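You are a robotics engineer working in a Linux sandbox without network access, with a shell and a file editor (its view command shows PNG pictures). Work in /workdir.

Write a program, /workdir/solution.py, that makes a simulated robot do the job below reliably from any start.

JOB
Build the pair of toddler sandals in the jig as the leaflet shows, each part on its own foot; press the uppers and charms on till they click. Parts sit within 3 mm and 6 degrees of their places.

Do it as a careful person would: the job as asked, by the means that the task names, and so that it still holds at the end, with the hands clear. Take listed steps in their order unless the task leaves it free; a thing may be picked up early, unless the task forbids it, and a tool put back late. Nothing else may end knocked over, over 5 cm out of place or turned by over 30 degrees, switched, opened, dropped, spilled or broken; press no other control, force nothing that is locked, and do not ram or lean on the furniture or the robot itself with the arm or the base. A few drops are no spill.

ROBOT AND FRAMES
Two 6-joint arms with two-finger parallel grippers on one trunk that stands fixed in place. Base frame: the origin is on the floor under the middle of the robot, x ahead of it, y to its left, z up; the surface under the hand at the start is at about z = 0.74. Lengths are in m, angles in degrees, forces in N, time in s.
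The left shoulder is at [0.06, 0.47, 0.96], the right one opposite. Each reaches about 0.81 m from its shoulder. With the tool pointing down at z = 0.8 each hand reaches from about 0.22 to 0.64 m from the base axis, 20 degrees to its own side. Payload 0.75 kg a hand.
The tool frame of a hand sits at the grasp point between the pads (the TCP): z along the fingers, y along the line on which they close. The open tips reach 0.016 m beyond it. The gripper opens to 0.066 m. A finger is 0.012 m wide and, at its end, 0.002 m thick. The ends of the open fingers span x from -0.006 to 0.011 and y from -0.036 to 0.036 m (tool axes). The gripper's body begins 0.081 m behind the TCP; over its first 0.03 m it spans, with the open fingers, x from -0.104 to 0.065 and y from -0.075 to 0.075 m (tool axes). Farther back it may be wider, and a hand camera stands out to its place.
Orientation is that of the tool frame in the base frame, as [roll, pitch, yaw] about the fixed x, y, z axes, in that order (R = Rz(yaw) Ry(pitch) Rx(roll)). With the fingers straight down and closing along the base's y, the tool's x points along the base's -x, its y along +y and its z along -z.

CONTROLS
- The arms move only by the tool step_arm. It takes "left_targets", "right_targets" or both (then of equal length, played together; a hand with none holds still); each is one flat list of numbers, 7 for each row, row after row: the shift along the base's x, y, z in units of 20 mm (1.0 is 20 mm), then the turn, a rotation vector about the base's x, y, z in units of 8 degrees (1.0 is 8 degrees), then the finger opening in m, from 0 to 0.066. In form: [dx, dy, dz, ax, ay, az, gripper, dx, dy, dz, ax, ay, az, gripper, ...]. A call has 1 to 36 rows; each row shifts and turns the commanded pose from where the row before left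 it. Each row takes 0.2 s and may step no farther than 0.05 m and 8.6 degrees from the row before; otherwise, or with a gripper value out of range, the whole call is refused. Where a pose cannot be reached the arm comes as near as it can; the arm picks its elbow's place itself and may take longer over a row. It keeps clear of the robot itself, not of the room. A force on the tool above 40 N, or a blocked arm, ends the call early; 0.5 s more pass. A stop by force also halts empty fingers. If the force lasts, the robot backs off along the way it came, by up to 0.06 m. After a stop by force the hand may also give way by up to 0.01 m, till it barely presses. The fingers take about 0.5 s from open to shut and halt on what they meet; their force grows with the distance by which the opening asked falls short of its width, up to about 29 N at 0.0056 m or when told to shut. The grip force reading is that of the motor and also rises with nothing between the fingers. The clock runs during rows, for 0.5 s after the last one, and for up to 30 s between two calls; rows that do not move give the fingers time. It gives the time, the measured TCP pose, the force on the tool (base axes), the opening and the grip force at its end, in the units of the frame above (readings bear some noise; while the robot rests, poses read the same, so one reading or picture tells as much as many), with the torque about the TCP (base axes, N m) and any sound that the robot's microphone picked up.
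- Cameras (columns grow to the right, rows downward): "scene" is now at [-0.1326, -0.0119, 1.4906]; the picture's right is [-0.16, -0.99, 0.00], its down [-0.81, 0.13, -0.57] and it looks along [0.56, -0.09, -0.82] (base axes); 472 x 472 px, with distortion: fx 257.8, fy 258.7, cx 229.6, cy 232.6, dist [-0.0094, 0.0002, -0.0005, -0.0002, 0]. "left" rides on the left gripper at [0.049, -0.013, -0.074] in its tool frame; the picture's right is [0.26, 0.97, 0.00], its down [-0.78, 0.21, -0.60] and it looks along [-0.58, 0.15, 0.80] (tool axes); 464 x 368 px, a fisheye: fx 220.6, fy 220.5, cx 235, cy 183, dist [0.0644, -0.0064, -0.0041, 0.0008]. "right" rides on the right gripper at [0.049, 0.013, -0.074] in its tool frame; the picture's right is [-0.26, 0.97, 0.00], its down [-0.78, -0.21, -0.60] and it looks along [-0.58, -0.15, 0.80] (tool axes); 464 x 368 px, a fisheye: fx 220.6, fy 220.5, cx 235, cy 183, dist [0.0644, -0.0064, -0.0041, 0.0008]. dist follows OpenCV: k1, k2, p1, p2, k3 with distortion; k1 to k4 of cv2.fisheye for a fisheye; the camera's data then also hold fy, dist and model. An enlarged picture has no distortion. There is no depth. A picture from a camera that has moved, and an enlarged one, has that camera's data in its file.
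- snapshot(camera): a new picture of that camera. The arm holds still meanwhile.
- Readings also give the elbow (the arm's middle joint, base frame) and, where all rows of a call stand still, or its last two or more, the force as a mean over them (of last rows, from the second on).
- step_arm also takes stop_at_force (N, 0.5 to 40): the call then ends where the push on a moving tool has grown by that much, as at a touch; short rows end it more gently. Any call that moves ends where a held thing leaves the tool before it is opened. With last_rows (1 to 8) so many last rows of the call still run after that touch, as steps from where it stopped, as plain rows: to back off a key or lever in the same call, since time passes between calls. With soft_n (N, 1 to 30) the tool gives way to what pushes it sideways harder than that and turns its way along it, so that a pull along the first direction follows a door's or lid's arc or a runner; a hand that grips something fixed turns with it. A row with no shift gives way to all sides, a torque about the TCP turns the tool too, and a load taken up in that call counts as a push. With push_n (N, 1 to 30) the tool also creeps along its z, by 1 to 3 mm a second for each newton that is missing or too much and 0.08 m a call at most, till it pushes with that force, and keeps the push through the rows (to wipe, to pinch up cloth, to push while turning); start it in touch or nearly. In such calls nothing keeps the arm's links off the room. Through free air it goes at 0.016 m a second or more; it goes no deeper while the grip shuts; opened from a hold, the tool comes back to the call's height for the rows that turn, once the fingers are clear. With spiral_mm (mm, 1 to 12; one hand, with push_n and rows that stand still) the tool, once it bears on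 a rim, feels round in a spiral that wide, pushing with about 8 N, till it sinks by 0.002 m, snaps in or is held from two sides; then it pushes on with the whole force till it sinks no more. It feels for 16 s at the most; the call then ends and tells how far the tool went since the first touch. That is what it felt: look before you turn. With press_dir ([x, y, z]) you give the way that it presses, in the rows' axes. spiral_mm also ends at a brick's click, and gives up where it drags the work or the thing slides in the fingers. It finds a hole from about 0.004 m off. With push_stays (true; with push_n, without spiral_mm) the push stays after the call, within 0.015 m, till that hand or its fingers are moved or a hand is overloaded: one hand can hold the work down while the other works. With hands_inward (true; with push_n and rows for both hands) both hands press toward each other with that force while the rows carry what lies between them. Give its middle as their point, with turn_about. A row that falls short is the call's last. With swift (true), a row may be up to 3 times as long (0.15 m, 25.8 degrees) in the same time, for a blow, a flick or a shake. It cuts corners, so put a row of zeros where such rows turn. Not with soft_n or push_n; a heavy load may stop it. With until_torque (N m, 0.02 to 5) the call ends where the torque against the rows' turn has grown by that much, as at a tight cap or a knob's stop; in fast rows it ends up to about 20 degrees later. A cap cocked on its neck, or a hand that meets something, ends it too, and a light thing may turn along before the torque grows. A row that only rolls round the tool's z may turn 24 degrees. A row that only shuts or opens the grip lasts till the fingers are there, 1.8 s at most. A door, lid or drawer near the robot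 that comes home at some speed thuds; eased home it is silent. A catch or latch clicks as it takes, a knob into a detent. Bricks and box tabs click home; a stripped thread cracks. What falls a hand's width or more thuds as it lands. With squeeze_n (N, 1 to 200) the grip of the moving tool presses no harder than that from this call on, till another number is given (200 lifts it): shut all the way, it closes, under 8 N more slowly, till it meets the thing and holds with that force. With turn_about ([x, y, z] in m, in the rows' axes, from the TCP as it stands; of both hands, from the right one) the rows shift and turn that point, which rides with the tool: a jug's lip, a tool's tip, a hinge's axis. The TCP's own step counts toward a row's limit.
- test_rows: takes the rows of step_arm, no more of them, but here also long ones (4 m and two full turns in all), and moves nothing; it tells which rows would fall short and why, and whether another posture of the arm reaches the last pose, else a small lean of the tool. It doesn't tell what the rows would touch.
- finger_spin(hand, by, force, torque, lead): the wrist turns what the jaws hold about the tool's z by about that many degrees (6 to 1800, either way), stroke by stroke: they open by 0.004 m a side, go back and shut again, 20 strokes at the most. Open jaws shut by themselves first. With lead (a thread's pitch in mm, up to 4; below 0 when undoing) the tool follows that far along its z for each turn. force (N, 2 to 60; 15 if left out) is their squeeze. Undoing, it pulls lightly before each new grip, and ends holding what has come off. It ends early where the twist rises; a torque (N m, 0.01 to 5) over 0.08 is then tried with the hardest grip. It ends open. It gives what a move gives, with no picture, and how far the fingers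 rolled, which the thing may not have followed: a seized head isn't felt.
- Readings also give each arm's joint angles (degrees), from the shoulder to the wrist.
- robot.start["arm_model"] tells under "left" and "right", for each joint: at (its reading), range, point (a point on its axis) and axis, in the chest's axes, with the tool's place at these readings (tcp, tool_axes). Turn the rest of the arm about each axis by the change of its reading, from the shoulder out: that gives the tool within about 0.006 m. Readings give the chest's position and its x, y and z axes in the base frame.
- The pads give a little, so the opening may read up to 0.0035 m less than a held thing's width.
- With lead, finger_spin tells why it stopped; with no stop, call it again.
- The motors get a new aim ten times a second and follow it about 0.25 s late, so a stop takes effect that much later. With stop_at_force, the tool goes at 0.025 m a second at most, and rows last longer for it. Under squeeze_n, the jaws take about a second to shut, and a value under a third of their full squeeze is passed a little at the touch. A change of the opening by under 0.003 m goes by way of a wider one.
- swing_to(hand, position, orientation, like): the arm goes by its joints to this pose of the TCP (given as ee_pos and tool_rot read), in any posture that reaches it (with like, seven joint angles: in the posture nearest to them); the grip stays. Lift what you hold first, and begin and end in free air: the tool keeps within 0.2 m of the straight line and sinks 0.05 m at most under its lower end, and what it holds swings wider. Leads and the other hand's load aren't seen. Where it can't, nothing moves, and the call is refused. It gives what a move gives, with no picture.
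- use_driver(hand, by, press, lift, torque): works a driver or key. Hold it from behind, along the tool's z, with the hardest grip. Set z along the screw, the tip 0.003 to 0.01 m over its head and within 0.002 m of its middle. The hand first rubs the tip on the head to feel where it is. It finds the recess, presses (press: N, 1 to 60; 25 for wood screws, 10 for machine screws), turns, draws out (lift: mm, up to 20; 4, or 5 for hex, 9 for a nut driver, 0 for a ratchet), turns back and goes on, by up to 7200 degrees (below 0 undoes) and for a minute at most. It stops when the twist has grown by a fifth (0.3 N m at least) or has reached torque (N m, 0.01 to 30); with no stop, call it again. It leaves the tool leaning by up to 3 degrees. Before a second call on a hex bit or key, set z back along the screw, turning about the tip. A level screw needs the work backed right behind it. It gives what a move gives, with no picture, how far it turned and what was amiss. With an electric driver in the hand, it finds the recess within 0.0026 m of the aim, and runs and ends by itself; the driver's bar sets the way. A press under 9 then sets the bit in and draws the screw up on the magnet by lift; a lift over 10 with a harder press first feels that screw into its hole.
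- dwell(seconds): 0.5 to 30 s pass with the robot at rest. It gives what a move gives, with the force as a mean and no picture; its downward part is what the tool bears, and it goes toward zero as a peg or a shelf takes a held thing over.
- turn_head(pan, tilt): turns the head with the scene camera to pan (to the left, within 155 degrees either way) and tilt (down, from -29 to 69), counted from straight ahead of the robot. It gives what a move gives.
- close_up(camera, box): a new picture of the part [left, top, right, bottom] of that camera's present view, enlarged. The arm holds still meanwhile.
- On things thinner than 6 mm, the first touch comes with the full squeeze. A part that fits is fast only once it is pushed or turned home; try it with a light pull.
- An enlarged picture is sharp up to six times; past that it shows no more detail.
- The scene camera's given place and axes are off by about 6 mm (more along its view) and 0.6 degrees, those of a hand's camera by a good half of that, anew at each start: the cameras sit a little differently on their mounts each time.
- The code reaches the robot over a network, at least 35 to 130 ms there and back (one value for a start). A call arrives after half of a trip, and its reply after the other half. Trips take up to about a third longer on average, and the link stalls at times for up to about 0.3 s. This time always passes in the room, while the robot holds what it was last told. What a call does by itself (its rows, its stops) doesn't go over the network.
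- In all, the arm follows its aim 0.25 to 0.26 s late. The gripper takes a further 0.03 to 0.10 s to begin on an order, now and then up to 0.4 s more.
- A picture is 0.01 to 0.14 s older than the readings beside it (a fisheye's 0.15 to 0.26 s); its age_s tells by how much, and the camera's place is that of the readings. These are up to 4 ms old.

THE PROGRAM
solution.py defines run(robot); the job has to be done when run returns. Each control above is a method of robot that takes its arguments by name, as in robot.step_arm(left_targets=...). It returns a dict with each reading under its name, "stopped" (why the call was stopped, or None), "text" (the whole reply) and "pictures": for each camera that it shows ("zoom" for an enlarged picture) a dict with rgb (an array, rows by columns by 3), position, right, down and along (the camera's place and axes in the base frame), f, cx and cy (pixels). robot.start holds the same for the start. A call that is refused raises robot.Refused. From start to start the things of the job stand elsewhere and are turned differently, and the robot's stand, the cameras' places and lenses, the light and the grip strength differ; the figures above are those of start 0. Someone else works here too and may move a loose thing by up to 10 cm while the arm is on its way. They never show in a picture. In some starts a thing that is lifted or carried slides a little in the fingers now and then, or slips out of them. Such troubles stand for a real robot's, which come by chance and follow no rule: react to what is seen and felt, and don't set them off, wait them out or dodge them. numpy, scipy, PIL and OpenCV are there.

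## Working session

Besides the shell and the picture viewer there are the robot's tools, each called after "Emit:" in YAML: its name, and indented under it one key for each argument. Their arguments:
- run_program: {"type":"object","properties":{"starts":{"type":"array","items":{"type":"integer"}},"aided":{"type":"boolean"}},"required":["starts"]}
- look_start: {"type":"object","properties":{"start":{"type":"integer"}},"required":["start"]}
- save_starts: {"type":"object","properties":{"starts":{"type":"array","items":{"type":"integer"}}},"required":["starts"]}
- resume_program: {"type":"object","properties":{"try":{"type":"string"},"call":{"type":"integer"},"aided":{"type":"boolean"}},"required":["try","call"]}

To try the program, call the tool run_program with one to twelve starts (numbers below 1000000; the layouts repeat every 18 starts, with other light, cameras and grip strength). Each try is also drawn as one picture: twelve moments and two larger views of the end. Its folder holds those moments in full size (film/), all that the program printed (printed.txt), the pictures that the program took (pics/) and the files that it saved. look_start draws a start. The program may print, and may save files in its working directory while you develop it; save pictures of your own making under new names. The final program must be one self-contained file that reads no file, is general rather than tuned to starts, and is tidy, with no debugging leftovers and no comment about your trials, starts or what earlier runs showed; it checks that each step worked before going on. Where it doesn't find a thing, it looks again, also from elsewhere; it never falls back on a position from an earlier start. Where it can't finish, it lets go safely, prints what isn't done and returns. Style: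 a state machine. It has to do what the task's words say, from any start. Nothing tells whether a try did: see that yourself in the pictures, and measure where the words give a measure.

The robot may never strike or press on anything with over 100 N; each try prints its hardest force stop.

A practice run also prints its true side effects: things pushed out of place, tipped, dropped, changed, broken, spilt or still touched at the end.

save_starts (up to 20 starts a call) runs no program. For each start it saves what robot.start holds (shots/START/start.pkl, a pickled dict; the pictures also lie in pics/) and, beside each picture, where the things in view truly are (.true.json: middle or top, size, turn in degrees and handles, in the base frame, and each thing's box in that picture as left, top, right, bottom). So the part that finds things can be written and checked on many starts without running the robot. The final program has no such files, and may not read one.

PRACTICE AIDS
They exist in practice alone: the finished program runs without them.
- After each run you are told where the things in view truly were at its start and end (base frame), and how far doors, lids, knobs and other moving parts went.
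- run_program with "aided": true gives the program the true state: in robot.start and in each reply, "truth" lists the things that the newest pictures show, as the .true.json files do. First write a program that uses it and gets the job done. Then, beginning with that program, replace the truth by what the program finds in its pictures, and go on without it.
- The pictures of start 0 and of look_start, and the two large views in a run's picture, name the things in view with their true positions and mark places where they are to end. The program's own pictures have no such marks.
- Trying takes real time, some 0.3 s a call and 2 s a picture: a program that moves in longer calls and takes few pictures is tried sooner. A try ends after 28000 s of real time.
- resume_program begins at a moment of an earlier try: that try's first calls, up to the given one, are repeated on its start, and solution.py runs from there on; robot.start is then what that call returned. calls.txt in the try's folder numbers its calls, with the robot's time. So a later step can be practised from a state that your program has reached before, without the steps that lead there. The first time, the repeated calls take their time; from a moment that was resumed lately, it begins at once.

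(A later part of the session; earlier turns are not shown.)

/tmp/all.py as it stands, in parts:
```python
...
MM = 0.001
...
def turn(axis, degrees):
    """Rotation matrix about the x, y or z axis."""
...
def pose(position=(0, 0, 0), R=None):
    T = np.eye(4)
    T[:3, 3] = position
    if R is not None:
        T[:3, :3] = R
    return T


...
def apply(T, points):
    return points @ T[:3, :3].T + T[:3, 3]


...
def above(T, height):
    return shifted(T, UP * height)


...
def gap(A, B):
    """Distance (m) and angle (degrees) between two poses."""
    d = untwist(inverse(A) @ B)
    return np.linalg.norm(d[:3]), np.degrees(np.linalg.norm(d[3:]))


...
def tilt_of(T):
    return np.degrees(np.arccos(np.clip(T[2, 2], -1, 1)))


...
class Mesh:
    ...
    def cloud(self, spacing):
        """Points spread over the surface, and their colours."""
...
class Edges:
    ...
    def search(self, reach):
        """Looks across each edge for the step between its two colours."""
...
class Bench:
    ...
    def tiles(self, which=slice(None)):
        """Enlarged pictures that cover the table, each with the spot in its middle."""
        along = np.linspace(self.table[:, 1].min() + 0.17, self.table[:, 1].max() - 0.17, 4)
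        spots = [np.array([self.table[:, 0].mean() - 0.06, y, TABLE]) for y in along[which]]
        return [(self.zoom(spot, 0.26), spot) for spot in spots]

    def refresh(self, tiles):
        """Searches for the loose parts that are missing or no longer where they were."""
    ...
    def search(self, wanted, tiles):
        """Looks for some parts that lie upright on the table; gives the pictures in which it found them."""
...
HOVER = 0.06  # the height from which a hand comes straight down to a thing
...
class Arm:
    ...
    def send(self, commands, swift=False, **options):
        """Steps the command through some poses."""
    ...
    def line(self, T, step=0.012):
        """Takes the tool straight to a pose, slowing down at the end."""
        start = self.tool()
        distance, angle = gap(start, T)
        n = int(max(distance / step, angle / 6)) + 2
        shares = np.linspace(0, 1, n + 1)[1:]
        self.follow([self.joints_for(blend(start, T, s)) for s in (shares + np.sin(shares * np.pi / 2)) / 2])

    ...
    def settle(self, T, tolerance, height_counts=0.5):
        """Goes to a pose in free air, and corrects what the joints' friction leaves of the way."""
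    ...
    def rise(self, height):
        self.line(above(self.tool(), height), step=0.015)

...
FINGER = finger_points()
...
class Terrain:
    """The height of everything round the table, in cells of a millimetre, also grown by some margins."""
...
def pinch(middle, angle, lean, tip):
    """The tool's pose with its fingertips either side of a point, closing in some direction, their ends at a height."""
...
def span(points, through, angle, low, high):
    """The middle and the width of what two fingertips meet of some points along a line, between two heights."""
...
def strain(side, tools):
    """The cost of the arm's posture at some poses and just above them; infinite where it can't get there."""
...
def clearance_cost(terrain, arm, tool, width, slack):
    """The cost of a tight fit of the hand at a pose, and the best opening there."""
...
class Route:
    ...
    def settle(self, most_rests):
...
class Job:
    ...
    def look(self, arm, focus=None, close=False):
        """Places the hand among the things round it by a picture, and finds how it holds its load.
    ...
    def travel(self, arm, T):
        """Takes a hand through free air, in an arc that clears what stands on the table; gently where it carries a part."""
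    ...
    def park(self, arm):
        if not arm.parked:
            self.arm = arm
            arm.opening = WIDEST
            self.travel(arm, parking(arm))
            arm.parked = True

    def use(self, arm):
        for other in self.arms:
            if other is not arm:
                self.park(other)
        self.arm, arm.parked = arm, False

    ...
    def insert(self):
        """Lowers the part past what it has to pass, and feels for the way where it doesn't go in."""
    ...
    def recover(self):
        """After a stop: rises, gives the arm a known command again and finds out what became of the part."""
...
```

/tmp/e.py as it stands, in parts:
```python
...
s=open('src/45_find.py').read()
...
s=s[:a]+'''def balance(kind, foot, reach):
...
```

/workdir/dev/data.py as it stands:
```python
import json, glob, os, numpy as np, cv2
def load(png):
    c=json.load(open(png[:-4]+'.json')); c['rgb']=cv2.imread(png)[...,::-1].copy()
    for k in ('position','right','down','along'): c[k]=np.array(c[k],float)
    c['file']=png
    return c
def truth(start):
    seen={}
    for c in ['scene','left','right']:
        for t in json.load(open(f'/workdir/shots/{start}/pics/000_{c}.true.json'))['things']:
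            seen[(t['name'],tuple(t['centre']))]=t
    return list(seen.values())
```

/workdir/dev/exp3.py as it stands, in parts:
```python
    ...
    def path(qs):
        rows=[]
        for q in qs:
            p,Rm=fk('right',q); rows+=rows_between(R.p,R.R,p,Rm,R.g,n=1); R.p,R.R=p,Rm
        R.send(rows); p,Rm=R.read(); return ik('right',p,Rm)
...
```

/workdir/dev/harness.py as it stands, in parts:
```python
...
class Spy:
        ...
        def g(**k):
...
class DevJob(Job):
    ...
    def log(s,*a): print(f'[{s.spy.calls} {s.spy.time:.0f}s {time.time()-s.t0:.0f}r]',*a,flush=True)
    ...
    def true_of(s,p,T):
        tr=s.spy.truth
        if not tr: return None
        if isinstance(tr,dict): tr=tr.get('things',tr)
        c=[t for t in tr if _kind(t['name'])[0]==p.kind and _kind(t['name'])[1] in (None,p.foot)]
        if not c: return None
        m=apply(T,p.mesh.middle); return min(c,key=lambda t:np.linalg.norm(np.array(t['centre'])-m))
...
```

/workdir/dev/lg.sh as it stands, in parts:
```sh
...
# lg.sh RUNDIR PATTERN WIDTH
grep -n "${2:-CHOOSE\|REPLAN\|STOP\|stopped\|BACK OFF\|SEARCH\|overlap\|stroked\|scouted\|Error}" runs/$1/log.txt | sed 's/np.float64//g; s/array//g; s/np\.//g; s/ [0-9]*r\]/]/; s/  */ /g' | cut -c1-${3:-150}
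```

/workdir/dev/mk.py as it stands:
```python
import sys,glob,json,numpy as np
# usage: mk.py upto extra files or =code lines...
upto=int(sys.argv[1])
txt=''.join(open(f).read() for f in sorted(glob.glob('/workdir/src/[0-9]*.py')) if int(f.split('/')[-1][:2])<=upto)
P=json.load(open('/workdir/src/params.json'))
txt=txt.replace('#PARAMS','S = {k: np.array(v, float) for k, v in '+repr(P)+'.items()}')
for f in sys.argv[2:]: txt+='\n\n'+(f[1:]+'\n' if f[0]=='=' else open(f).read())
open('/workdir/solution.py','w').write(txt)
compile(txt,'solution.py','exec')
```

```bash
cd /workdir; sed -n 278,292p runs/028_start37/log.txt | cut -c1-250; echo; grep -h -A1 "at grasp" runs/02[4-8]*/log.txt | grep -B1 "gripped 0.02[0-5]" | head -5; for f in runs/02[0-8]*/log.txt; do awk -v f=$f '/CHOOSE/{c=$0} /at grasp/{g=$0} /gripped/{ if (c ~ /heel cushion/) {split(c,a,"\\[\\("); print f, substr(a[2],1,16), g, $0} }' $f; done | sed 's/runs\///; s/\/log.txt//; s/\[[0-9]* [0-9]*s [0-9]*r\]//g; s/  */ /g' | cut -c1-190
```

```text
      trace 0.14999280970148365 0.7634768
      trace 0.1526321129119356 0.7641947
[337 636s 892r] overlap 1.0 0.0 [0. 0. 0.] yaw 4.0 0.77 0.4269624332839526 true-est [-4.6  -4.25  0.15] yaw 2.6 tilt 0
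[337 636s 893r] CHOOSE left heel cushion [('left', 28, 0.7, [0.44, 0.26], 25), ('left', 28, 0.7, [0.46, 0.05], 25)]
[341 648s 901r] examine left heel cushion {'left heel cushion': (np.float64(1.28), False, 0)} [-0.73 -0.49  0.    0.    0.    0.59]
      trace 0.24350737879391032 0.77225494
[341 648s 901r] look#56 left blur 3.1 d [-0.08 -0.48 -1.35 -0.15  0.01 -0.18] Ljig:0.24/80 Louts:0.68/63 Lmids:1.00/52 Rtoe :0.77/135 Rheel:0.76/83 Rflow:0.54/24
      focus 1.00/172 moved [-0.25  0.06  0.    0.    0.    1.7 ] true-est [-5.77 -4.04 -0.05] yaw 0.1 tilt 0
      trace 0.27792736310459243 0.7120788
[344 652s 906r] look#57 left blur 1.7 d [-0.11 -0.07  0.16 -0.01 -0.02 -0.02] Ljig:0.00/16 Rtoe :0.66/71 Rheel:0.70/40 Rflow:0.52/29
      focus 0.98/179 moved [-0.18 -0.02  0.    0.   -0.   -0.54] true-est [-5.89 -3.91 -0.05] yaw 0.7 tilt 0
      settle [1.8  1.13]
[346 657s 907r] at grasp [-0.53 -0.26 -1.11 -0.17 -0.04  0.26] [ 0.9 -1.1  0.2]
[347 658s 908r] gripped 0.0 0.0253 18.7
      refresh right heel cushion 0.94 36 [-0.1  0.6]

[299 516s 686r] at grasp [ 0.33  0.35 -0.42 -0.2   0.04  0.21] [ 0.2 -0.4  0.2]
[300 517s 687r] gripped 0.0244 0.0253 22.3
--
[331 579s 770r] at grasp [ 0.88  0.36 -0.22 -0.08  0.08  0.13] [-0.7 -1.4  0.1]
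[332 580s 770r] gripped 0.0237 0.0246 22.0
020_start2 'right', 22, 0.4 at grasp [-0.73 0.16 0.02 0.01 -0.01 0.13] [ 1.2 2.2 -0.7] gripped 0.0235 0.0246 33.4
020_start2 'right', 28, 0.4 at grasp [ 0.1 0.99 0.04 -0.12 -0. -0.02] [-1.5 -0.9 -0.4] gripped 0.0221 0.0236 32.8
020_start2 'right', 28, 0.4 at grasp [-0.25 0.9 1.08 -0.28 0.05 0.06] [ 0.3 -0.5 -1.5] gripped 0.0223 0.0236 33.3
020_start4 'right', 34, 0.9 at grasp [0.34 0.14 0.71 0.08 0.26 0.06] [ 0.1 -0.2 -1.1] gripped 0.0234 0.0246 33.0
020_start4 'right', 22, 0.4 at grasp [-0.79 0.25 -0.54 -0.13 -0.29 0.07] [ 0.6 -0.7 0.1] gripped 0.0234 0.0247 33.2
020_start5 'right', 28, 0.4 at grasp [ 0.95 -0.75 -0.05 0.14 0.12 -0.1 ] [-2.6 -2.9 1.5] gripped 0.0236 0.0246 29.9
020_start5 'right', 28, 0.4 at grasp [ 1.13 -0.45 -0.08 0.05 0.21 0.05] [-0.3 -0.2 0.5] gripped 0.0236 0.0246 29.3
020_start7 'right', 22, 0.4 at grasp [-0.09 -0.65 -0.68 0.07 0.02 0.02] [-0.2 -0.4 -0.2] gripped 0.022 0.0236 28.1
020_start7 'right', 28, 0.4 at grasp [ 0.39 -0.38 -0.61 0.11 0.02 0.36] [-1.6 0.7 -0.1] gripped 0.0236 0.0246 28.4
020_start7 'right', 22, 0.4 at grasp [ 0.67 -0.58 -0.45 0.03 -0. -0.08] [-0.7 -0.7 -1.1] gripped 0.0225 0.0236 28.2
024_start10 'left', 34, 0.9, at grasp [ 0.16 -0.23 -0.26 -0.15 -0.01 0.06] [-0.4 -0.6 -1.4] gripped 0.0 0.0253 17.5
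024_start10 'left', 34, 1.0, at grasp [ 0.33 0.35 -0.42 -0.2 0.04 0.21] [ 0.2 -0.4 0.2] gripped 0.0244 0.0253 22.3
024_start10 'right', 22, 0.7 at grasp [ 0.88 0.36 -0.22 -0.08 0.08 0.13] [-0.7 -1.4 0.1] gripped 0.0237 0.0246 22.0
024_start11 'left', 22, 0.7, at grasp [ 0.49 0.4 0.5 -0.16 0.13 0.1 ] [-1.9 0.7 -0.6] gripped 0.0238 0.0246 22.3
024_start11 'right', 22, 0.7 at grasp [-0.67 0.16 0.41 -0.12 -0.17 0.2 ] [ 1.5 0.7 -0.7] gripped 0.0241 0.0253 21.3
024_start8 'right', 34, 0.7 at grasp [-0.27 -0.62 -0.74 0.17 -0.19 0.28] [-0.3 0.5 -0.2] gripped 0.0235 0.0247 33.0
024_start8 'left', 34, 0.7, at grasp [-0.15 -0. -0.72 0.05 -0.12 0.16] [ 0.3 0.9 -0.6] gripped 0.0235 0.0246 32.7
024_start9 'left', 22, 1.1, at grasp [-0.18 0.34 1.09 -0.1 0.12 -0.11] [ 0.5 -1.7 -0.8] gripped 0.0239 0.0253 32.9
024_start9 'right', 28, 0.7 at grasp [-0.63 -0.53 -0.72 -0.07 0.11 -0.01] [ 0.2 0.1 -1. ] gripped 0.0242 0.0253 33.1
025_start12 'left', 28, 0.7, at grasp [-3.8 0.61 -1.55 4.48 0.03 -5.98] [ 0.3 0.5 -0.4] gripped 0.0 0.0246 17.1
025_start12 'left', 28, 0.7, at grasp [ 1.66 2.02 -0.18 4.13 0.29 -5.95] [ 1. 0.6 -1. ] gripped 0.0231 0.0246 22.1
025_start13 'right', 28, 0.7 at grasp [ 0.19 0.11 -0.62 -0.11 0.13 -0.11] [-0.5 0.4 -0.5] gripped 0.0236 0.0246 33.0
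025_start13 'right', 28, 1.4 at grasp [ 1.96 1.32 -1.24 -0.13 0.2 -0.05] [ 2.8 3.7 -0.8] gripped 0.0236 0.0247 33.5
025_start14 'right', 22, 0.7 at grasp [ 0.45 -0.67 -0.89 -0.12 0.08 -0.04] [-3.1 -4. -0.3] gripped 0.0237 0.0246 21.0
025_start14 'right', 22, 0.7 at grasp [ 0.1 1.1 0.68 -0.06 -0.29 -0.01] [-0.6 -1.7 -0.6] gripped 0.0235 0.0247 21.3
025_start15 'left', 28, 0.4, at grasp [-0.63 -0.3 -0.24 -0.2 -0.1 0. ] [ 0.1 0.1 -0.8] gripped 0.0204 0.0216 29.4
025_start15 'right', 22, 0.7 at grasp [ 1.42 -0.62 1.08 0.14 0.55 0.06] [0.9 0. 0.2] gripped 0.0235 0.0246 29.0
025_start15 'right', 22, 0.7 at grasp [-0.98 -1.17 -0.89 0.21 0.24 0.26] [-0.1 -0.7 -0.3] gripped 0.0235 0.0247 28.8
026_start0 'right', 22, 0.7 at grasp [ 0.71 -0.23 0.23 0.02 0.24 0.07] [-2.5 -0.7 0.7] gripped 0.0235 0.0246 28.9
026_start1 'right', 22, 0.7 at grasp [-0.61 0.2 -0.52 -0.04 -0.12 -0.04] [ 0.9 0.5 -0.6] gripped 0.0236 0.0247 31.0
026_start16 'left', 22, 0.4, at grasp [ 0.15 0.85 -0.29 -0.05 0.31 -0.01] [-0.5 1.4 0.8] gripped 0.0204 0.0216 32.7
026_start16 'right', 28, 0.7 at grasp [-0.66 -0.86 -0.79 0.28 -0.25 0.17] [-0.8 -1.6 -1.9] gripped 0.0235 0.0247 33.2
026_start17 'right', 34, 1.2 at grasp [-0.14 -0.04 -0.33 0.08 0.07 -0.03] [-1.4 -0.3 -1.1] gripped 0.0235 0.0247 32.9
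028_start36 'right', 22, 0.7 at grasp [ 0.56 0.22 0.68 0.08 0.32 -0.03] [-1.1 -0.2 -0.8] gripped 0.0236 0.0246 24.8
028_start36 'left', 22, 0.6, at grasp [ 0.48 0.56 -0.39 -0.11 0.09 0.07] [0.4 0.6 0.1] gripped 0.0206 0.0216 25.0
028_start36 'right', 22, 0.7 at grasp [ 0.1 0.07 0.82 -0.03 -0.08 0.02] [-0.6 0.3 -0.4] gripped 0.0236 0.0247 24.9
028_start37 'left', 28, 0.7, at grasp [-0.53 -0.26 -1.11 -0.17 -0.04 0.26] [ 0.9 -1.1 0.2] gripped 0.0 0.0253 18.7
028_start39 'right', 22, 0.7 at grasp [ 0.08 -0.57 -0.08 0.15 -0. -0.15] [-0.6 -0.9 -0.7] gripped 0.0241 0.0253 32.9
028_start39 'right', 28, 0.7 at grasp [ 0.94 1.04 1.05 -0.03 0.28 -0.15] [-0.3 -0.4 -0.6] gripped 0.0234 0.0246 33.3
028_start42 'right', 34, 0.7 at grasp [ 0.08 0.48 -0.65 -0.02 -0.07 0.06] [0.4 0.3 0.3] gripped 0.0235 0.0247 29.2
028_start42 'right', 28, 0.7 at grasp [-0.38 -1.31 -0.12 0.07 0.09 0.24] [ 0.3 -0.8 -0.4] gripped 0.0241 0.0253 29.4
```

```bash
cd /workdir; cp -r src dev/src_bak8; cat > dev/exp_c.py <<'EOF'
def trial(s,part,arm,angle,lean,dx,dz,mode,first):
    mesh=part.mesh; points=mesh.cloud(0.7*MM)[0]
    middle,width=span(points,np.zeros(2),angle,3.8*MM,9.8*MM)
    T0=pinch(middle,angle,lean,(3.8+dz)*MM); T0=pose(turn('z',angle+90)[:,0]*dx*MM)@T0
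    ter=Terrain(s.bench,without=part)
    if not np.isfinite(strain(arm.side,part.T@T0)): return None
    c,wide=clearance_cost(ter,arm,part.T@T0,width,0)
    if not np.isfinite(c): return None
    s.use(arm); arm.opening=wide
    if first or gap(arm.tool(),part.T@T0)[1]>20 or gap(arm.tool(),part.T@T0)[0]>0.04:
        s.travel(arm,above(part.T@T0,0.04 if not first else HOVER))
        if first: s.look(arm,part)
    arm.line(above(part.T@T0,0.012)); s.look(arm,part)
    if part.support<0.4: arm.rise(HOVER); return 'lost'
    tool=part.T@T0; before=part.T
    arm.settle(tool,1.2*MM,1.4); e=(arm.tool()-tool)[:3,3]/MM
    ex=e@(part.T[:3,:3]@turn('z',angle+90)[:,0]); ey=e@(part.T[:3,:3]@turn('z',angle)[:,0])
    arm.opening=0.0
    if mode=='A': arm.send([arm.command]); w1=arm.width; f1=arm.reply[arm.hand+'_grasp_force']
    else:
        arm.send([arm.command],squeeze_n=6); w1=arm.width; f1=arm.reply[arm.hand+'_grasp_force']
        if w1>0.015: arm.send([arm.command]*2,squeeze_n=200)
    w2=arm.width; f2=arm.reply[arm.hand+'_grasp_force']; up=(arm.tool()-tool)[2,3]/MM
    arm.opening=float(wide); arm.send([arm.command],**({} if mode=='A' else dict(squeeze_n=200)))
    s.log('TRIAL',arm.hand,angle%180,lean,'dx %.1f dy %.1f dz %.1f'%(dx+ex,ey,dz+e[2]),mode,'w %.1f %.1f %.1f f %.1f %.1f up %.1f'%(width/MM,w1/MM,w2/MM,f1,f2,up))
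    arm.rise(0.025)
    if w2<0.015:
        s.look(arm,part); t=s.true_of(part,before); s.log('  SQUIRT',part.support,t and (np.array(t['centre'])-apply(before,mesh.middle))/MM)
        if part.support<0.5: arm.rise(0.035); return 'lost'
    return 'ok'
def SCRIPT(s):
    b=s.bench; rng=np.random.default_rng(int(abs(b.jig.T[0,3])*1e5))
    parts=[b.part('heel cushion',f) for f in 'LR']; fresh=True; k=0; about=0; ai=0; fails=0
    while s.spy.time<900:
        part=parts[k%2]; s.part=part
        try:
            if part.T is None or tilt_of(part.T)>8:
                k+=1
                if all(p.T is None or tilt_of(p.T)>8 for p in parts): break
                fresh=True; continue
            arm=s.arms[ai]
            r=trial(s,part,arm,int(rng.choice([60,75,90,105,120]))+about,int(rng.choice([22,28,34])),rng.uniform(-2.5,2.5),rng.uniform(-1,2.6),rng.choice(['A','B']),fresh)
            if r is None:
                fails+=1
                if fails%6==0:
                    about=180-about; fresh=True
                    if fails%12==0: ai=1-ai
                    if fails%24==0: k+=1
                    if s.arm and not s.arm.parked and s.arm.tool()[2,3]<0.8: s.arm.rise(0.035)
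                if fails>100: break
                continue
            fails=0; fresh=False
            if r=='lost':
                part.T=None; fresh=True
                for a in s.arms: s.park(a)
                b.refresh(b.tiles()); s.log('  found again',[p.T is not None and p.T[:2,3] for p in parts])
        except (Mishap,s.robot.Refused) as m:
            print('stopped:',m); s.recover(); fresh=True
EOF
python3 dev/mk.py 99 dev/harness.py dev/exp_drop.py dev/exp_c.py "=LIMIT=3000"
```

```text
(no output)
```

Emit:
run_program:
  starts: [37,10,12,39]
  aided: true

```text
start 37: the program ran to its end; ended at 916 s after 569 calls; force stops 0; side effects: none; picture: runs/029_start37/film.png
truly, at the start (base frame, m): left outsole middle [0.54, 0.175, 0.755], turned -90.0 degrees; left midsole middle [0.582, -0.308, 0.744], turned -109.0 degrees; left footbed middle [0.705, 0.406, 0.744], turned -160.0 degrees; heel cushion middle [0.432, 0.253, 0.744], turned 126.0 degrees; ball cushion middle [0.418, 0.143, 0.744], turned 52.0 degrees; right outsole middle [0.569, -0.432, 0.755], turned 95.0 degrees; right midsole middle [0.612, 0.269, 0.744], turned -88.0 degrees; right footbed middle [0.525, -0.181, 0.744], turned -96.0 degrees; heel cushion middle [0.332, -0.329, 0.744], turned -171.0 degrees; ball cushion middle [0.356, -0.154, 0.744], turned -59.0 degrees; left toe cap middle [0.389, -0.269, 0.757], turned -93.0 degrees; clover charm middle [0.359, -0.425, 0.744], turned 4.0 degrees; left instep strap middle [0.3, 0.097, 0.762], turned -126.0 degrees; star charm middle [0.45, 0.448, 0.744], turned -146.0 degrees; left heel cup middle [0.35, -0.063, 0.76], turned -38.0 degrees; right toe cap middle [0.392, 0.341, 0.757], turned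 50.0 degrees
truly, at the end (base frame, m): left outsole middle [0.544, 0.174, 0.755], turned -89.0 degrees; left midsole middle [0.582, -0.308, 0.744], turned -109.0 degrees; left footbed middle [0.705, 0.406, 0.744], turned -160.0 degrees; heel cushion middle [0.438, 0.202, 0.744], turned 163.0 degrees; ball cushion middle [0.418, 0.143, 0.744], turned 52.0 degrees; right outsole middle [0.569, -0.432, 0.755], turned 95.0 degrees; right midsole middle [0.612, 0.269, 0.744], turned -88.0 degrees; right footbed middle [0.525, -0.181, 0.744], turned -96.0 degrees; heel cushion middle [0.332, -0.329, 0.744], turned -171.0 degrees; ball cushion middle [0.356, -0.154, 0.744], turned -59.0 degrees; left toe cap middle [0.389, -0.269, 0.757], turned -93.0 degrees; clover charm middle [0.359, -0.425, 0.744], turned 4.0 degrees; left instep strap middle [0.3, 0.097, 0.762], turned -126.0 degrees; star charm middle [0.45, 0.448, 0.744], turned -146.0 degrees; left heel cup middle [0.35, -0.063, 0.76], turned -38.0 degrees; right toe cap middle [0.392, 0.341, 0.757], turned 50.0 degrees
not done: left outsole, right outsole, left midsole, right midsole, left ball cushion, right ball cushion, left heel cushion, right heel cushion, left footbed, right footbed, left toe cap, right toe cap, left heel cup, right heel cup, left strap, right strap, left clover, left star, right flower, ri

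start 10: the program ran to its end; ended at 914 s after 630 calls; force stops 0; side effects: sd heel r on the floor; picture: runs/029_start10/film.png
truly, at the start (base frame, m): left outsole middle [0.499, 0.035, 0.755], turned -92.0 degrees; left midsole middle [0.517, -0.457, 0.744], turned -72.0 degrees; left footbed middle [0.57, 0.272, 0.744], turned -160.0 degrees; heel cushion middle [0.48, 0.209, 0.744], turned -4.0 degrees; ball cushion middle [0.347, -0.111, 0.744], turned -69.0 degrees; right outsole middle [0.679, -0.59, 0.755], turned 158.0 degrees; right midsole middle [0.623, 0.13, 0.744], turned -90.0 degrees; right footbed middle [0.53, -0.345, 0.744], turned -92.0 degrees; heel cushion middle [0.329, -0.159, 0.744], turned -3.0 degrees; ball cushion middle [0.41, -0.352, 0.744], turned -107.0 degrees; left toe cap middle [0.338, -0.473, 0.757], turned 69.0 degrees; clover charm middle [0.495, -0.635, 0.744], turned -116.0 degrees; left instep strap middle [0.293, 0.244, 0.762], turned 82.0 degrees; star charm middle [0.416, 0.236, 0.744], turned -68.0 degrees; left heel cup middle [0.32, -0.298, 0.76], turned -97.0 degrees; right toe cap middle [0.34, 0.115, 0.757], turned 116.0 degrees
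truly, at the end (base frame, m): left outsole middle [0.499, 0.024, 0.755], turned -86.0 degrees; left midsole middle [0.517, -0.457, 0.744], turned -72.0 degrees; left footbed middle [0.57, 0.272, 0.744], turned -160.0 degrees; heel cushion middle [0.475, 0.071, 0.744], turned 50.0 degrees; ball cushion middle [0.347, -0.111, 0.744], turned -69.0 degrees; right outsole middle [0.679, -0.59, 0.755], turned 158.0 degrees; right midsole middle [0.623, 0.13, 0.744], turned -90.0 degrees; right footbed middle [0.53, -0.345, 0.744], turned -92.0 degrees; ball cushion middle [0.41, -0.352, 0.744], turned -107.0 degrees; left toe cap middle [0.338, -0.473, 0.757], turned 69.0 degrees; clover charm middle [0.495, -0.635, 0.744], turned -116.0 degrees; left instep strap middle [0.293, 0.244, 0.762], turned 82.0 degrees; left heel cup middle [0.32, -0.298, 0.76], turned -97.0 degrees; right toe cap middle [0.34, 0.115, 0.757], turned 116.0 degrees; flower charm middle [0.347, 0.207, 0.744], turned 21.0 degrees; right instep strap middle [0.38, -0.653, 0.762], turned -142.0 degrees
not done: left outsole, right outsole, left midsole, right midsole, left ball cushion, right ball cushion, left heel cushion, right heel cushion, left footbed, right footbed, left toe cap, right toe cap, left heel cup, right heel cup, left strap, right strap, left clover, left star, right flower, ri

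start 12: the program ran to its end; ended at 913 s after 629 calls; force stops 0; side effects: none; picture: runs/029_start12/film.png
truly, at the start (base frame, m): left outsole middle [0.58, 0.175, 0.755], turned -88.0 degrees; left midsole middle [0.697, -0.288, 0.744], turned -86.0 degrees; left footbed middle [0.58, 0.365, 0.744], turned -87.0 degrees; heel cushion middle [0.447, 0.273, 0.744], turned 67.0 degrees; ball cushion middle [0.364, -0.13, 0.744], turned -157.0 degrees; right outsole middle [0.498, -0.471, 0.755], turned 172.0 degrees; right midsole middle [0.586, 0.27, 0.744], turned -83.0 degrees; right footbed middle [0.552, -0.195, 0.744], turned -86.0 degrees; heel cushion middle [0.501, -0.281, 0.744], turned 22.0 degrees; ball cushion middle [0.415, -0.18, 0.744], turned 83.0 degrees; left toe cap middle [0.406, -0.426, 0.757], turned -178.0 degrees; clover charm middle [0.346, -0.378, 0.744], turned -169.0 degrees; left instep strap middle [0.658, 0.46, 0.762], turned -169.0 degrees; star charm middle [0.428, 0.441, 0.744], turned 97.0 degrees; left heel cup middle [0.403, -0.292, 0.76], turned -33.0 degrees; right toe cap middle [0.409, 0.354, 0.757], turned 3.0 degrees
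truly, at the end (base frame, m): left outsole middle [0.58, 0.175, 0.755], turned -88.0 degrees; left midsole middle [0.697, -0.288, 0.744], turned -86.0 degrees; left footbed middle [0.58, 0.365, 0.744], turned -87.0 degrees; heel cushion middle [0.411, 0.232, 0.744], turned 160.0 degrees; ball cushion middle [0.364, -0.13, 0.744], turned -157.0 degrees; right outsole middle [0.498, -0.471, 0.755], turned 172.0 degrees; right midsole middle [0.586, 0.27, 0.744], turned -83.0 degrees; right footbed middle [0.552, -0.195, 0.744], turned -86.0 degrees; heel cushion middle [0.474, -0.298, 0.744], turned 68.0 degrees; ball cushion middle [0.415, -0.18, 0.744], turned 83.0 degrees; left toe cap middle [0.406, -0.426, 0.757], turned -178.0 degrees; clover charm middle [0.346, -0.378, 0.744], turned -169.0 degrees; left instep strap middle [0.658, 0.46, 0.762], turned -169.0 degrees; star charm middle [0.428, 0.441, 0.744], turned 97.0 degrees; left heel cup middle [0.389, -0.288, 0.76], turned -5.0 degrees; right toe cap middle [0.409, 0.354, 0.757], turned 3.0 degrees
not done: left outsole, right outsole, left midsole, right midsole, left ball cushion, right ball cushion, left heel cushion, right heel cushion, left footbed, right footbed, left toe cap, right toe cap, left heel cup, right heel cup, left strap, right strap, left clover, left star, right flower, ri

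start 39: the program ran to its end; ended at 504 s after 328 calls; force stops 0; side effects: none; picture: runs/029_start39/film.png
truly, at the start (base frame, m): left outsole middle [0.526, 0.121, 0.755], turned -96.0 degrees; left midsole middle [0.535, -0.332, 0.744], turned -88.0 degrees; left footbed middle [0.568, 0.361, 0.744], turned 176.0 degrees; heel cushion middle [0.345, -0.022, 0.744], turned 101.0 degrees; ball cushion middle [0.351, 0.039, 0.744], turned -179.0 degrees; right outsole middle [0.608, -0.463, 0.755], turned -67.0 degrees; right midsole middle [0.522, 0.228, 0.744], turned -93.0 degrees; right footbed middle [0.533, -0.249, 0.744], turned -91.0 degrees; heel cushion middle [0.304, -0.111, 0.744], turned -126.0 degrees; ball cushion middle [0.308, 0.114, 0.744], turned -113.0 degrees; left toe cap middle [0.342, -0.444, 0.757], turned -167.0 degrees; clover charm middle [0.36, -0.09, 0.744], turned -134.0 degrees; left instep strap middle [0.328, 0.451, 0.762], turned 125.0 degrees; star charm middle [0.288, -0.043, 0.744], turned -147.0 degrees; left heel cup middle [0.39, -0.274, 0.76], turned 179.0 degrees; right toe cap middle [0.38, 0.22, 0.757], turned -94.0 degrees
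truly, at the end (base frame, m): left outsole middle [0.526, 0.121, 0.755], turned -96.0 degrees; left midsole middle [0.535, -0.332, 0.744], turned -88.0 degrees; left footbed middle [0.568, 0.361, 0.744], turned 176.0 degrees; heel cushion middle [0.38, -0.026, 0.744], turned 70.0 degrees; ball cushion middle [0.351, 0.039, 0.744], turned -179.0 degrees; right outsole middle [0.608, -0.463, 0.755], turned -67.0 degrees; right midsole middle [0.522, 0.228, 0.744], turned -93.0 degrees; right footbed middle [0.533, -0.249, 0.744], turned -91.0 degrees; heel cushion middle [-0.005, -0.206, 0.05], turned 120.0 degrees; ball cushion middle [0.308, 0.114, 0.744], turned -113.0 degrees; left toe cap middle [0.342, -0.444, 0.757], turned -167.0 degrees; clover charm middle [0.36, -0.09, 0.744], turned -134.0 degrees; left instep strap middle [0.328, 0.451, 0.762], turned 125.0 degrees; star charm middle [0.288, -0.043, 0.744], turned -147.0 degrees; left heel cup middle [0.39, -0.274, 0.76], turned 179.0 degrees; right toe cap middle [0.38, 0.22, 0.757], turned -94.0 degrees
not done: left outsole, right outsole, left midsole, right midsole, left ball cushion, right ball cushion, left heel cushion, right heel cushion, left footbed, right footbed, left toe cap, right toe cap, left heel cup, right heel cup, left strap, right strap, left clover, left star, right flower, ri
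```

```bash
cd /workdir; grep -h "TRIAL\|SQUIRT\|stopped" runs/029_*/log.txt | sed 's/\[[0-9]* [0-9]*s [0-9]*r\]//' | grep -B1 "SQUIRT\|stopped" | grep -v "^--"; grep -h TRIAL runs/029_*/log.txt | wc -l
python3 - <<'EOF'
import glob,re,numpy as np
rows=[]
for f in sorted(glob.glob('/workdir/runs/029_*/log.txt')):
    for l in open(f):
        m=re.search(r'TRIAL (\w+) (\d+) (\d+) dx (\S+) dy (\S+) dz (\S+) (\w) w (\S+) (\S+) (\S+) f (\S+) (\S+) up (\S+)',l)
        if m: g=m.groups(); rows.append((f[-16:-8],g[0],g[6])+tuple(map(float,g[1:6]+g[7:])))
for mode in 'AB':
    r=[x for x in rows if x[2]==mode]; print(mode,len(r),sum(x[10]<15 for x in r))
    for lo,hi in ((-3,0),(0,1),(1,2),(2,5)):
        q=[x for x in r if lo<=x[7]<hi]; print('  dz',lo,hi,len(q),'squirt',sum(x[10]<15 for x in q),'mean w-w2',np.round(np.mean([x[8]-x[10] for x in q if x[10]>15]),2),'f',np.round(np.mean([x[11] for x in q]),1))
for x in rows[:30]: print(x)
EOF
```

```text
 TRIAL left 75 34 dx -1.2 dy -0.7 dz 1.0 A w 25.3 0.0 0.0 f 17.5 17.5 up 0.1
   SQUIRT 0.0 [-34.62 -47.19  -0.05]
 TRIAL left 75 28 dx -0.6 dy -0.7 dz 0.7 A w 25.3 0.0 0.0 f 16.5 16.5 up -0.2
   SQUIRT 0.0 [ 25.21 -95.22  -0.05]
 TRIAL left 105 34 dx -1.0 dy -0.8 dz 2.3 A w 25.3 0.0 0.0 f 15.4 15.4 up 2.9
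   SQUIRT 0.9171270718232044 [ 10.93 -12.04  -0.05]
 TRIAL left 105 28 dx -0.9 dy -1.1 dz 1.2 A w 25.3 23.9 23.9 f 22.0 22.0 up 0.7
stopped: the arm fell short
 TRIAL right 75 28 dx -0.9 dy -0.4 dz 0.8 A w 25.3 0.0 0.0 f 15.4 15.4 up -0.0
   SQUIRT 0.0 [167.24 217.54  -0.05]
 TRIAL left 75 22 dx 0.8 dy -0.4 dz 1.2 A w 25.3 0.0 0.0 f 17.2 17.2 up -0.4
   SQUIRT 0.0 [-29.94 -26.7   -0.05]
 TRIAL left 75 22 dx 3.0 dy -0.4 dz 2.5 B w 25.3 24.2 23.4 f 6.4 21.2 up 1.1
NEW KEYS {'stopped in row 2 (right hand)': 'the held thing left the tool; the commanded pose is now the measured one'}
   [315] STOP stopped in row 2 (right hand): the held thing left the tool; the commanded pose is now the measured one
stopped: stopped in row 2 (right hand): the held thing left the tool; the commanded pose is now the measured one
 TRIAL right 60 28 dx 2.2 dy -1.0 dz 2.8 A w 24.7 0.0 0.0 f 15.2 15.2 up 0.2
   SQUIRT 0.0 [ 9.5  57.46 -0.05]
 TRIAL right 60 28 dx 2.5 dy 0.8 dz 2.7 B w 24.7 0.0 0.0 f 0.0 0.0 up 0.8
   SQUIRT 0.9371428571428572 [ 6.   -3.05 -0.05]
 TRIAL right 120 22 dx -1.3 dy 0.0 dz 0.6 B w 24.6 24.2 23.7 f 5.6 21.5 up 0.1
NEW KEYS {'stopped in row 1 (right hand)': 'the held thing left the tool; the commanded pose is now the measured one'}
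   [530] STOP stopped in row 1 (right hand): the held thing left the tool; the commanded pose is now the measured one
stopped: stopped in row 1 (right hand): the held thing left the tool; the commanded pose is now the measured one
 TRIAL left 75 22 dx -2.9 dy 0.1 dz 1.9 B w 25.3 0.0 0.0 f 5.8 5.8 up -0.0
   SQUIRT 0.945054945054945 [  1.22 -15.85  -0.05]
 TRIAL left 75 28 dx -1.1 dy -0.3 dz 0.9 B w 25.3 24.5 23.8 f 5.6 22.9 up 0.3
NEW KEYS {'stopped in row 1 (left hand)': 'the held thing left the tool; the commanded pose is now the measured one'}
   [121] STOP stopped in row 1 (left hand): the held thing left the tool; the commanded pose is now the measured one
stopped: stopped in row 1 (left hand): the held thing left the tool; the commanded pose is now the measured one
 TRIAL left 75 22 dx 1.4 dy -0.1 dz 1.3 B w 25.3 24.1 23.8 f 6.4 23.2 up 0.4
NEW KEYS {'stopped in row 2 (left hand)': 'the held thing left the tool; the commanded pose is now the measured one'}
   [254] STOP stopped in row 2 (left hand): the held thing left the tool; the commanded pose is now the measured one
stopped: stopped in row 2 (left hand): the held thing left the tool; the commanded pose is now the measured one
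stopped: a joint would pass its end
 TRIAL right 60 22 dx -1.3 dy -0.2 dz 2.2 A w 24.7 0.0 0.0 f 25.6 25.6 up 2.8
   SQUIRT 0.0 [-32.27  15.81  -0.05]
 TRIAL right 75 28 dx -0.5 dy -0.3 dz 3.1 A w 25.3 0.0 0.0 f 25.9 25.9 up 2.1
   SQUIRT 0.9931506849315068 [-13.84  12.46  -0.05]
 TRIAL right 75 28 dx -1.6 dy 0.8 dz 1.2 A w 25.3 0.0 0.0 f 26.1 26.1 up 0.6
   SQUIRT 0.0 [46.74 66.67 -0.05]
 TRIAL right 105 34 dx 0.2 dy 0.8 dz 2.9 B w 25.3 0.0 0.0 f 17.8 17.8 up 0.4
   SQUIRT 0.9858156028368794 [  2.62 -14.71  -0.05]
 TRIAL right 75 22 dx -1.6 dy -0.7 dz 2.4 B w 25.3 0.0 0.0 f 25.9 25.9 up 0.7
   SQUIRT 1.0 None
194
A 94 9
  dz -3 0 30 squirt 0 mean w-w2 1.04 f 25.3
  dz 0 1 27 squirt 2 mean w-w2 1.06 f 23.1
  dz 1 2 26 squirt 3 mean w-w2 1.1 f 21.4
  dz 2 5 11 squirt 4 mean w-w2 1.94 f 22.6
B 100 4
  dz -3 0 30 squirt 0 mean w-w2 1.04 f 5.4
  dz 0 1 25 squirt 0 mean w-w2 1.26 f 5.4
  dz 1 2 25 squirt 1 mean w-w2 1.28 f 5.5
  dz 2 5 20 squirt 3 mean w-w2 1.31 f 7.0
('_start10', 'left', 'A', 105.0, 28.0, -1.2, -0.3, 0.6, 25.3, 23.7, 23.7, 22.1, 22.1, -0.1)
('_start10', 'left', 'A', 105.0, 28.0, 3.0, 0.4, 1.0, 25.3, 24.2, 24.2, 21.7, 21.7, -0.2)
('_start10', 'left', 'B', 105.0, 28.0, 2.0, -0.1, -0.9, 25.3, 25.1, 24.4, 4.0, 20.6, 0.7)
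('_start10', 'left', 'B', 105.0, 22.0, -0.5, 0.2, 1.0, 25.3, 24.4, 23.7, 5.8, 21.8, -0.1)
('_start10', 'left', 'B', 60.0, 22.0, 2.1, -0.3, -0.8, 24.7, 24.2, 23.7, 6.6, 21.4, 0.3)
('_start10', 'left', 'B', 60.0, 34.0, 1.7, -0.3, -0.2, 24.7, 24.4, 23.7, 3.4, 21.8, 0.1)
('_start10', 'left', 'A', 105.0, 22.0, 1.4, 0.1, 2.5, 25.3, 20.7, 20.7, 22.3, 22.3, 0.5)
('_start10', 'left', 'B', 60.0, 34.0, 0.9, -1.0, 0.3, 24.7, 24.2, 23.7, 5.9, 20.5, 0.2)
('_start10', 'left', 'A', 120.0, 34.0, 1.0, -0.1, 1.3, 24.6, 23.7, 23.7, 22.3, 22.3, -0.3)
('_start10', 'left', 'A', 75.0, 34.0, -1.2, -0.7, 1.0, 25.3, 0.0, 0.0, 17.5, 17.5, 0.1)
('_start10', 'left', 'A', 75.0, 28.0, -0.6, -0.7, 0.7, 25.3, 0.0, 0.0, 16.5, 16.5, -0.2)
('_start10', 'left', 'B', 60.0, 28.0, -0.3, 0.8, 1.8, 24.7, 24.2, 23.7, 6.5, 21.2, 0.2)
('_start10', 'left', 'A', 60.0, 28.0, -1.4, 0.7, 0.1, 24.7, 23.7, 23.7, 21.6, 21.6, -1.1)
('_start10', 'left', 'A', 60.0, 22.0, -2.2, -0.5, -0.6, 24.7, 23.7, 23.7, 21.7, 21.7, 0.2)
('_start10', 'left', 'B', 75.0, 28.0, -1.3, -0.5, -1.0, 25.3, 25.3, 24.4, 4.1, 20.0, -0.6)
('_start10', 'left', 'A', 60.0, 28.0, -2.5, 0.3, -0.1, 24.7, 23.7, 23.7, 22.3, 22.3, 0.4)
('_start10', 'left', 'A', 75.0, 22.0, -0.3, -0.1, 0.5, 25.3, 24.4, 24.4, 22.7, 22.7, 0.1)
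('_start10', 'left', 'B', 105.0, 22.0, -2.0, 0.3, -0.9, 25.3, 24.4, 23.7, 5.2, 20.3, -0.3)
('_start10', 'left', 'B', 90.0, 34.0, -1.1, -0.7, -0.3, 25.6, 25.1, 24.6, 6.0, 21.5, -0.5)
('_start10', 'left', 'B', 75.0, 22.0, -1.8, -1.0, -0.2, 25.3, 24.8, 24.4, 5.6, 21.4, 0.0)
('_start10', 'left', 'A', 75.0, 22.0, 3.2, -0.4, 1.1, 25.3, 24.4, 24.4, 22.2, 22.2, 0.7)
('_start10', 'left', 'A', 105.0, 34.0, -1.0, -0.8, 2.3, 25.3, 0.0, 0.0, 15.4, 15.4, 2.9)
('_start10', 'left', 'B', 105.0, 28.0, 2.2, 0.0, 2.3, 25.3, 24.6, 24.2, 5.1, 21.5, 0.7)
('_start10', 'left', 'A', 120.0, 34.0, -2.1, -0.9, 1.0, 24.6, 23.7, 23.7, 21.6, 21.6, 0.3)
('_start10', 'left', 'B', 105.0, 28.0, 2.6, 0.2, 1.5, 25.3, 25.1, 24.4, 4.1, 21.1, -0.1)
('_start10', 'left', 'A', 105.0, 22.0, 0.3, 0.6, 2.2, 25.3, 23.9, 23.9, 21.8, 21.8, -0.2)
('_start10', 'left', 'A', 105.0, 28.0, -0.9, -1.1, 1.2, 25.3, 23.9, 23.9, 22.0, 22.0, 0.7)
('_start10', 'right', 'B', 60.0, 22.0, 1.1, -0.8, -0.3, 24.7, 24.2, 23.7, 5.9, 21.5, 0.3)
('_start10', 'right', 'A', 60.0, 34.0, -0.5, -0.5, 0.0, 24.7, 23.7, 23.7, 21.9, 21.9, -0.4)
('_start10', 'right', 'B', 75.0, 28.0, 0.9, -1.3, 0.1, 25.3, 25.3, 24.2, 3.9, 20.3, -0.0)
```

```bash
cd /workdir; grep -l "\[315\] STOP" runs/029_*/log.txt; for n in 315 530 121 254; do f=$(grep -l "\[$n\] STOP" runs/029_*/log.txt); d=$(dirname $f); grep -B4 -A3 "\[$n\] STOP" $f | cut -c1-200; grep -E "^ *($((n-4))|$((n-3))|$((n-2))|$((n-1))|$n)\b" $d/calls.txt | cut -c1-200; echo; done
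```

```text
runs/029_start12/log.txt
[311 445s 581r] look#35 right blur 2.1 d [-0.16 -0.52  0.04 -0.05  0.08 -0.  ] Routs:0.94/83 Lball:0.30/27 Rfoot:0.67/69 Lheel:0.85/33
      focus 0.96/180 moved [-0.22 -0.02  0.   -0.   -0.    0.25] true-est [-4.59  2.45 -0.05] yaw -0.2 tilt 0
      settle [0.77 0.89]
NEW KEYS {'stopped in row 2 (right hand)': 'the held thing left the tool; the commanded pose is now the measured one'}
   [315] STOP stopped in row 2 (right hand): the held thing left the tool; the commanded pose is now the measured one
stopped: stopped in row 2 (right hand): the held thing left the tool; the commanded pose is now the measured one
[321 463s 599r] examine right heel cushion {'right heel cushion': None} None
      trace 0.017763772901656268 0.13917202
311 445.6 s close_up
312 447.8 s step_arm
313 449.6 s step_arm
314 451.3 s step_arm
315 452.4 s step_arm

[526 752s 914r] look#62 right blur 2.6 d [-0.   -0.42 -0.13 -0.02  0.08  0.03] Routs:1.00/88 Lmids:1.00/25 Lball:0.35/37 Rfoot:0.44/45 Ltoe :0.90/71 Lheel:0.76/51
      focus 0.95/179 moved [-0.63 -0.29  0.   -0.   -0.   -0.05] true-est [-5.99  2.56 -0.05] yaw 0.5 tilt 0
      settle [1.51 2.29 1.01]
NEW KEYS {'stopped in row 1 (right hand)': 'the held thing left the tool; the commanded pose is now the measured one'}
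   [530] STOP stopped in row 1 (right hand): the held thing left the tool; the commanded pose is now the measured one
stopped: stopped in row 1 (right hand): the held thing left the tool; the commanded pose is now the measured one
[536 771s 928r] examine right heel cushion {'right heel cushion': (np.float64(1.19), False, 0)} [-15.13   0.03  -0.     0.    -0.    56.17]
      trace 0.28289231217547023 0.8997801
526 753.0 s close_up
527 755.2 s step_arm
528 757.0 s step_arm
529 758.8 s step_arm
530 760.7 s step_arm

[119 168s 245r] look#13 left blur 2.4 d [ 0.18 -0.15  0.41 -0.04 -0.07 -0.02] Ljig:0.29/14 Louts:0.54/39 Rmids:1.00/61 Rball:0.70/43 Rtoe :0.77/137 Lstra:0.71/28 Rhear:1.00/15
      focus 0.92/180 moved [-3.33  1.64  0.    0.   -0.   12.99] true-est [-4.56 -4.73 -0.05] yaw 0.1 tilt 0
      settle [0.98]
NEW KEYS {'stopped in row 1 (left hand)': 'the held thing left the tool; the commanded pose is now the measured one'}
   [121] STOP stopped in row 1 (left hand): the held thing left the tool; the commanded pose is now the measured one
stopped: stopped in row 1 (left hand): the held thing left the tool; the commanded pose is now the measured one
[127 184s 262r] examine left heel cushion {'left heel cushion': (np.float64(0.48), False, 0)} [ -16.61    7.98   -0.     -0.     -0.   -155.73]
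      trace 0.07733609881882536 0.09551326
117 167.5 s step_arm
118 168.2 s snapshot
119 168.5 s close_up
120 171.2 s step_arm
121 172.5 s step_arm

[249 400s 507r] look#28 left blur 2.6 d [-0.14 -0.51 -0.15  0.15  0.07 -0.06] Ljig:0.61/260 Louts:0.99/155 Rball:0.95/19 Rflow:0.08/12 Rhear:0.92/12
      focus 1.00/180 moved [-4.6   2.62 -0.    0.    0.   13.32] true-est [-4.22 -5.06 -0.05] yaw -0.1 tilt 0
      settle [1.3  2.32 0.85]
NEW KEYS {'stopped in row 2 (left hand)': 'the held thing left the tool; the commanded pose is now the measured one'}
   [254] STOP stopped in row 2 (left hand): the held thing left the tool; the commanded pose is now the measured one
stopped: stopped in row 2 (left hand): the held thing left the tool; the commanded pose is now the measured one
[260 422s 528r] examine left heel cushion {'left heel cushion': (np.float64(0.57), False, 0)} [-14.93  -4.47  -0.    -0.    -0.   -58.51]
      trace 0.18299018333355058 0.17308934
250 404.1 s step_arm
251 406.0 s step_arm
252 407.8 s step_arm
253 409.5 s step_arm
254 410.6 s step_arm
```

```bash
cd /workdir; cat dev/ed.py dev/lib.py | head -40; python3 - <<'EOF'
import sys; sys.path.insert(0,'/workdir/dev')
from lib import *
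for lean in (22,28,34):
    R = turn('z', 0) @ turn('y', 180 + lean)
    P = FINGER @ R.T; low=P[P[:,2].argmin()]
    for d in (0.002,0.0025,0.004):
        q=P[P[:,2]<P[:,2].min()+d]; print(lean,d,((q.mean(0)-low)*1e3).round(2),((q[:,0].min()-low[0])*1e3).round(1),((q[:,0].max()-low[0])*1e3).round(1))
EOF
```

```text
def sub(f,a,b,n=1):
    f='/workdir/src/'+f if not f.startswith('/') else f
    s=open(f).read(); assert s.count(a)==n,(f,a,s.count(a)); open(f,'w').write(s.replace(a,b))
import glob, json, pickle, sys, time
def _src(upto):
    txt=''.join(open(f).read() for f in sorted(glob.glob('/workdir/src/[0-9]*.py')) if int(f.split('/')[-1][:2])<=upto)
    return txt.replace('#PARAMS',"S = {k: np.array(v, float) for k, v in json.load(open('/workdir/src/params.json')).items()}")
exec(compile(_src(99),'/tmp/all.py','exec')); open('/tmp/all.py','w').write(_src(99))
exec(open('/workdir/dev/data.py').read())
np.set_printoptions(precision=2,suppress=True,linewidth=200)
def overlay(pic,eye,bodies,scale=2,spacing=3,crop=None,found=True):
    im=cv2.resize(pic.raw,None,fx=scale,fy=scale,interpolation=cv2.INTER_CUBIC)
    e=Edges(pic,eye,bodies,spacing)
    if len(e.owner):
        e.locate(eye,bodies); e.search(2.5); m=e.misses()
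        for p,w,d in zip(e.pixel,e.weight,m):
            c=(0,255,0) if (w>0.15 and abs(d)<1.2) else (255,0,255)
            cv2.circle(im,tuple(int(round(v*8)) for v in (p+0.5)*scale-0.5),6,c,-1,cv2.LINE_AA,3)
        if crop:
            sel=e.pixel if crop is True else e.pixel[e.owner==crop-1]
            c=(sel.min(0)+sel.max(0))/2; h=np.ptp(sel,axis=0).max()/2+10
            a=np.maximum((c-h)*scale,0).astype(int); b=((c+h)*scale).astype(int); im=im[a[1]:b[1],a[0]:b[0]]
    return im
def sheet(ims,out,cols=3,size=500,labels=None):
    rows=(len(ims)+cols-1)//cols; hh=min(size,max(int(size*im.shape[0]/im.shape[1]) for im in ims)); W=np.zeros((rows*hh,cols*size,3),np.uint8)
    for k,im in enumerate(ims):
        s=min(size/im.shape[1],hh/im.shape[0]); im=cv2.resize(im,None,fx=s,fy=s,interpolation=cv2.INTER_AREA if s<1 else cv2.INTER_CUBIC)[:hh,:size].copy()
        if labels: cv2.putText(im,str(labels[k]),(3,14),0,0.45,(255,0,0),1,cv2.LINE_AA)
        W[(k//cols)*hh:(k//cols)*hh+im.shape[0],(k%cols)*size:(k%cols)*size+im.shape[1]]=im
    cv2.imwrite(out,W[...,::-1])
TNAME={'outsole':'outsole','midsole':'midsole','footbed':'footbed','toe cap':'toe cap','instep strap':'strap','heel cup':'heel cup'}
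_M={}
def mesh_of(kind,foot='L',fresh=False):
    if fresh or (kind,foot) not in _M: _M[kind,foot]=build(kind,foot)
    return _M[kind,foot]
def kind_of(name):
    if name.endswith('cushion'): return name,'L'
    if name.endswith('charm'): return name.split()[0],'L'
    return TNAME[name.split(' ',1)[1]],name[0].upper()
def true_pose(t):
22 0.002 [-0.53  1.26  0.87] -4.5 1.1
22 0.0025 [-0.27  1.39  1.31] -6.0 2.2
22 0.004 [-1.56  1.51  2.27] -9.0 3.2
28 0.002 [-0.05  1.27  0.79] -2.9 1.2
28 0.0025 [0.25 1.42 1.21] -4.3 2.4
28 0.004 [-0.1   1.57  2.03] -7.1 3.6
34 0.002 [0.7  1.44 1.07] -2.7 2.6
34 0.0025 [0.7  1.44 1.07] -2.7 2.6
34 0.004 [1.09 1.77 2.23] -5.4 5.2
```

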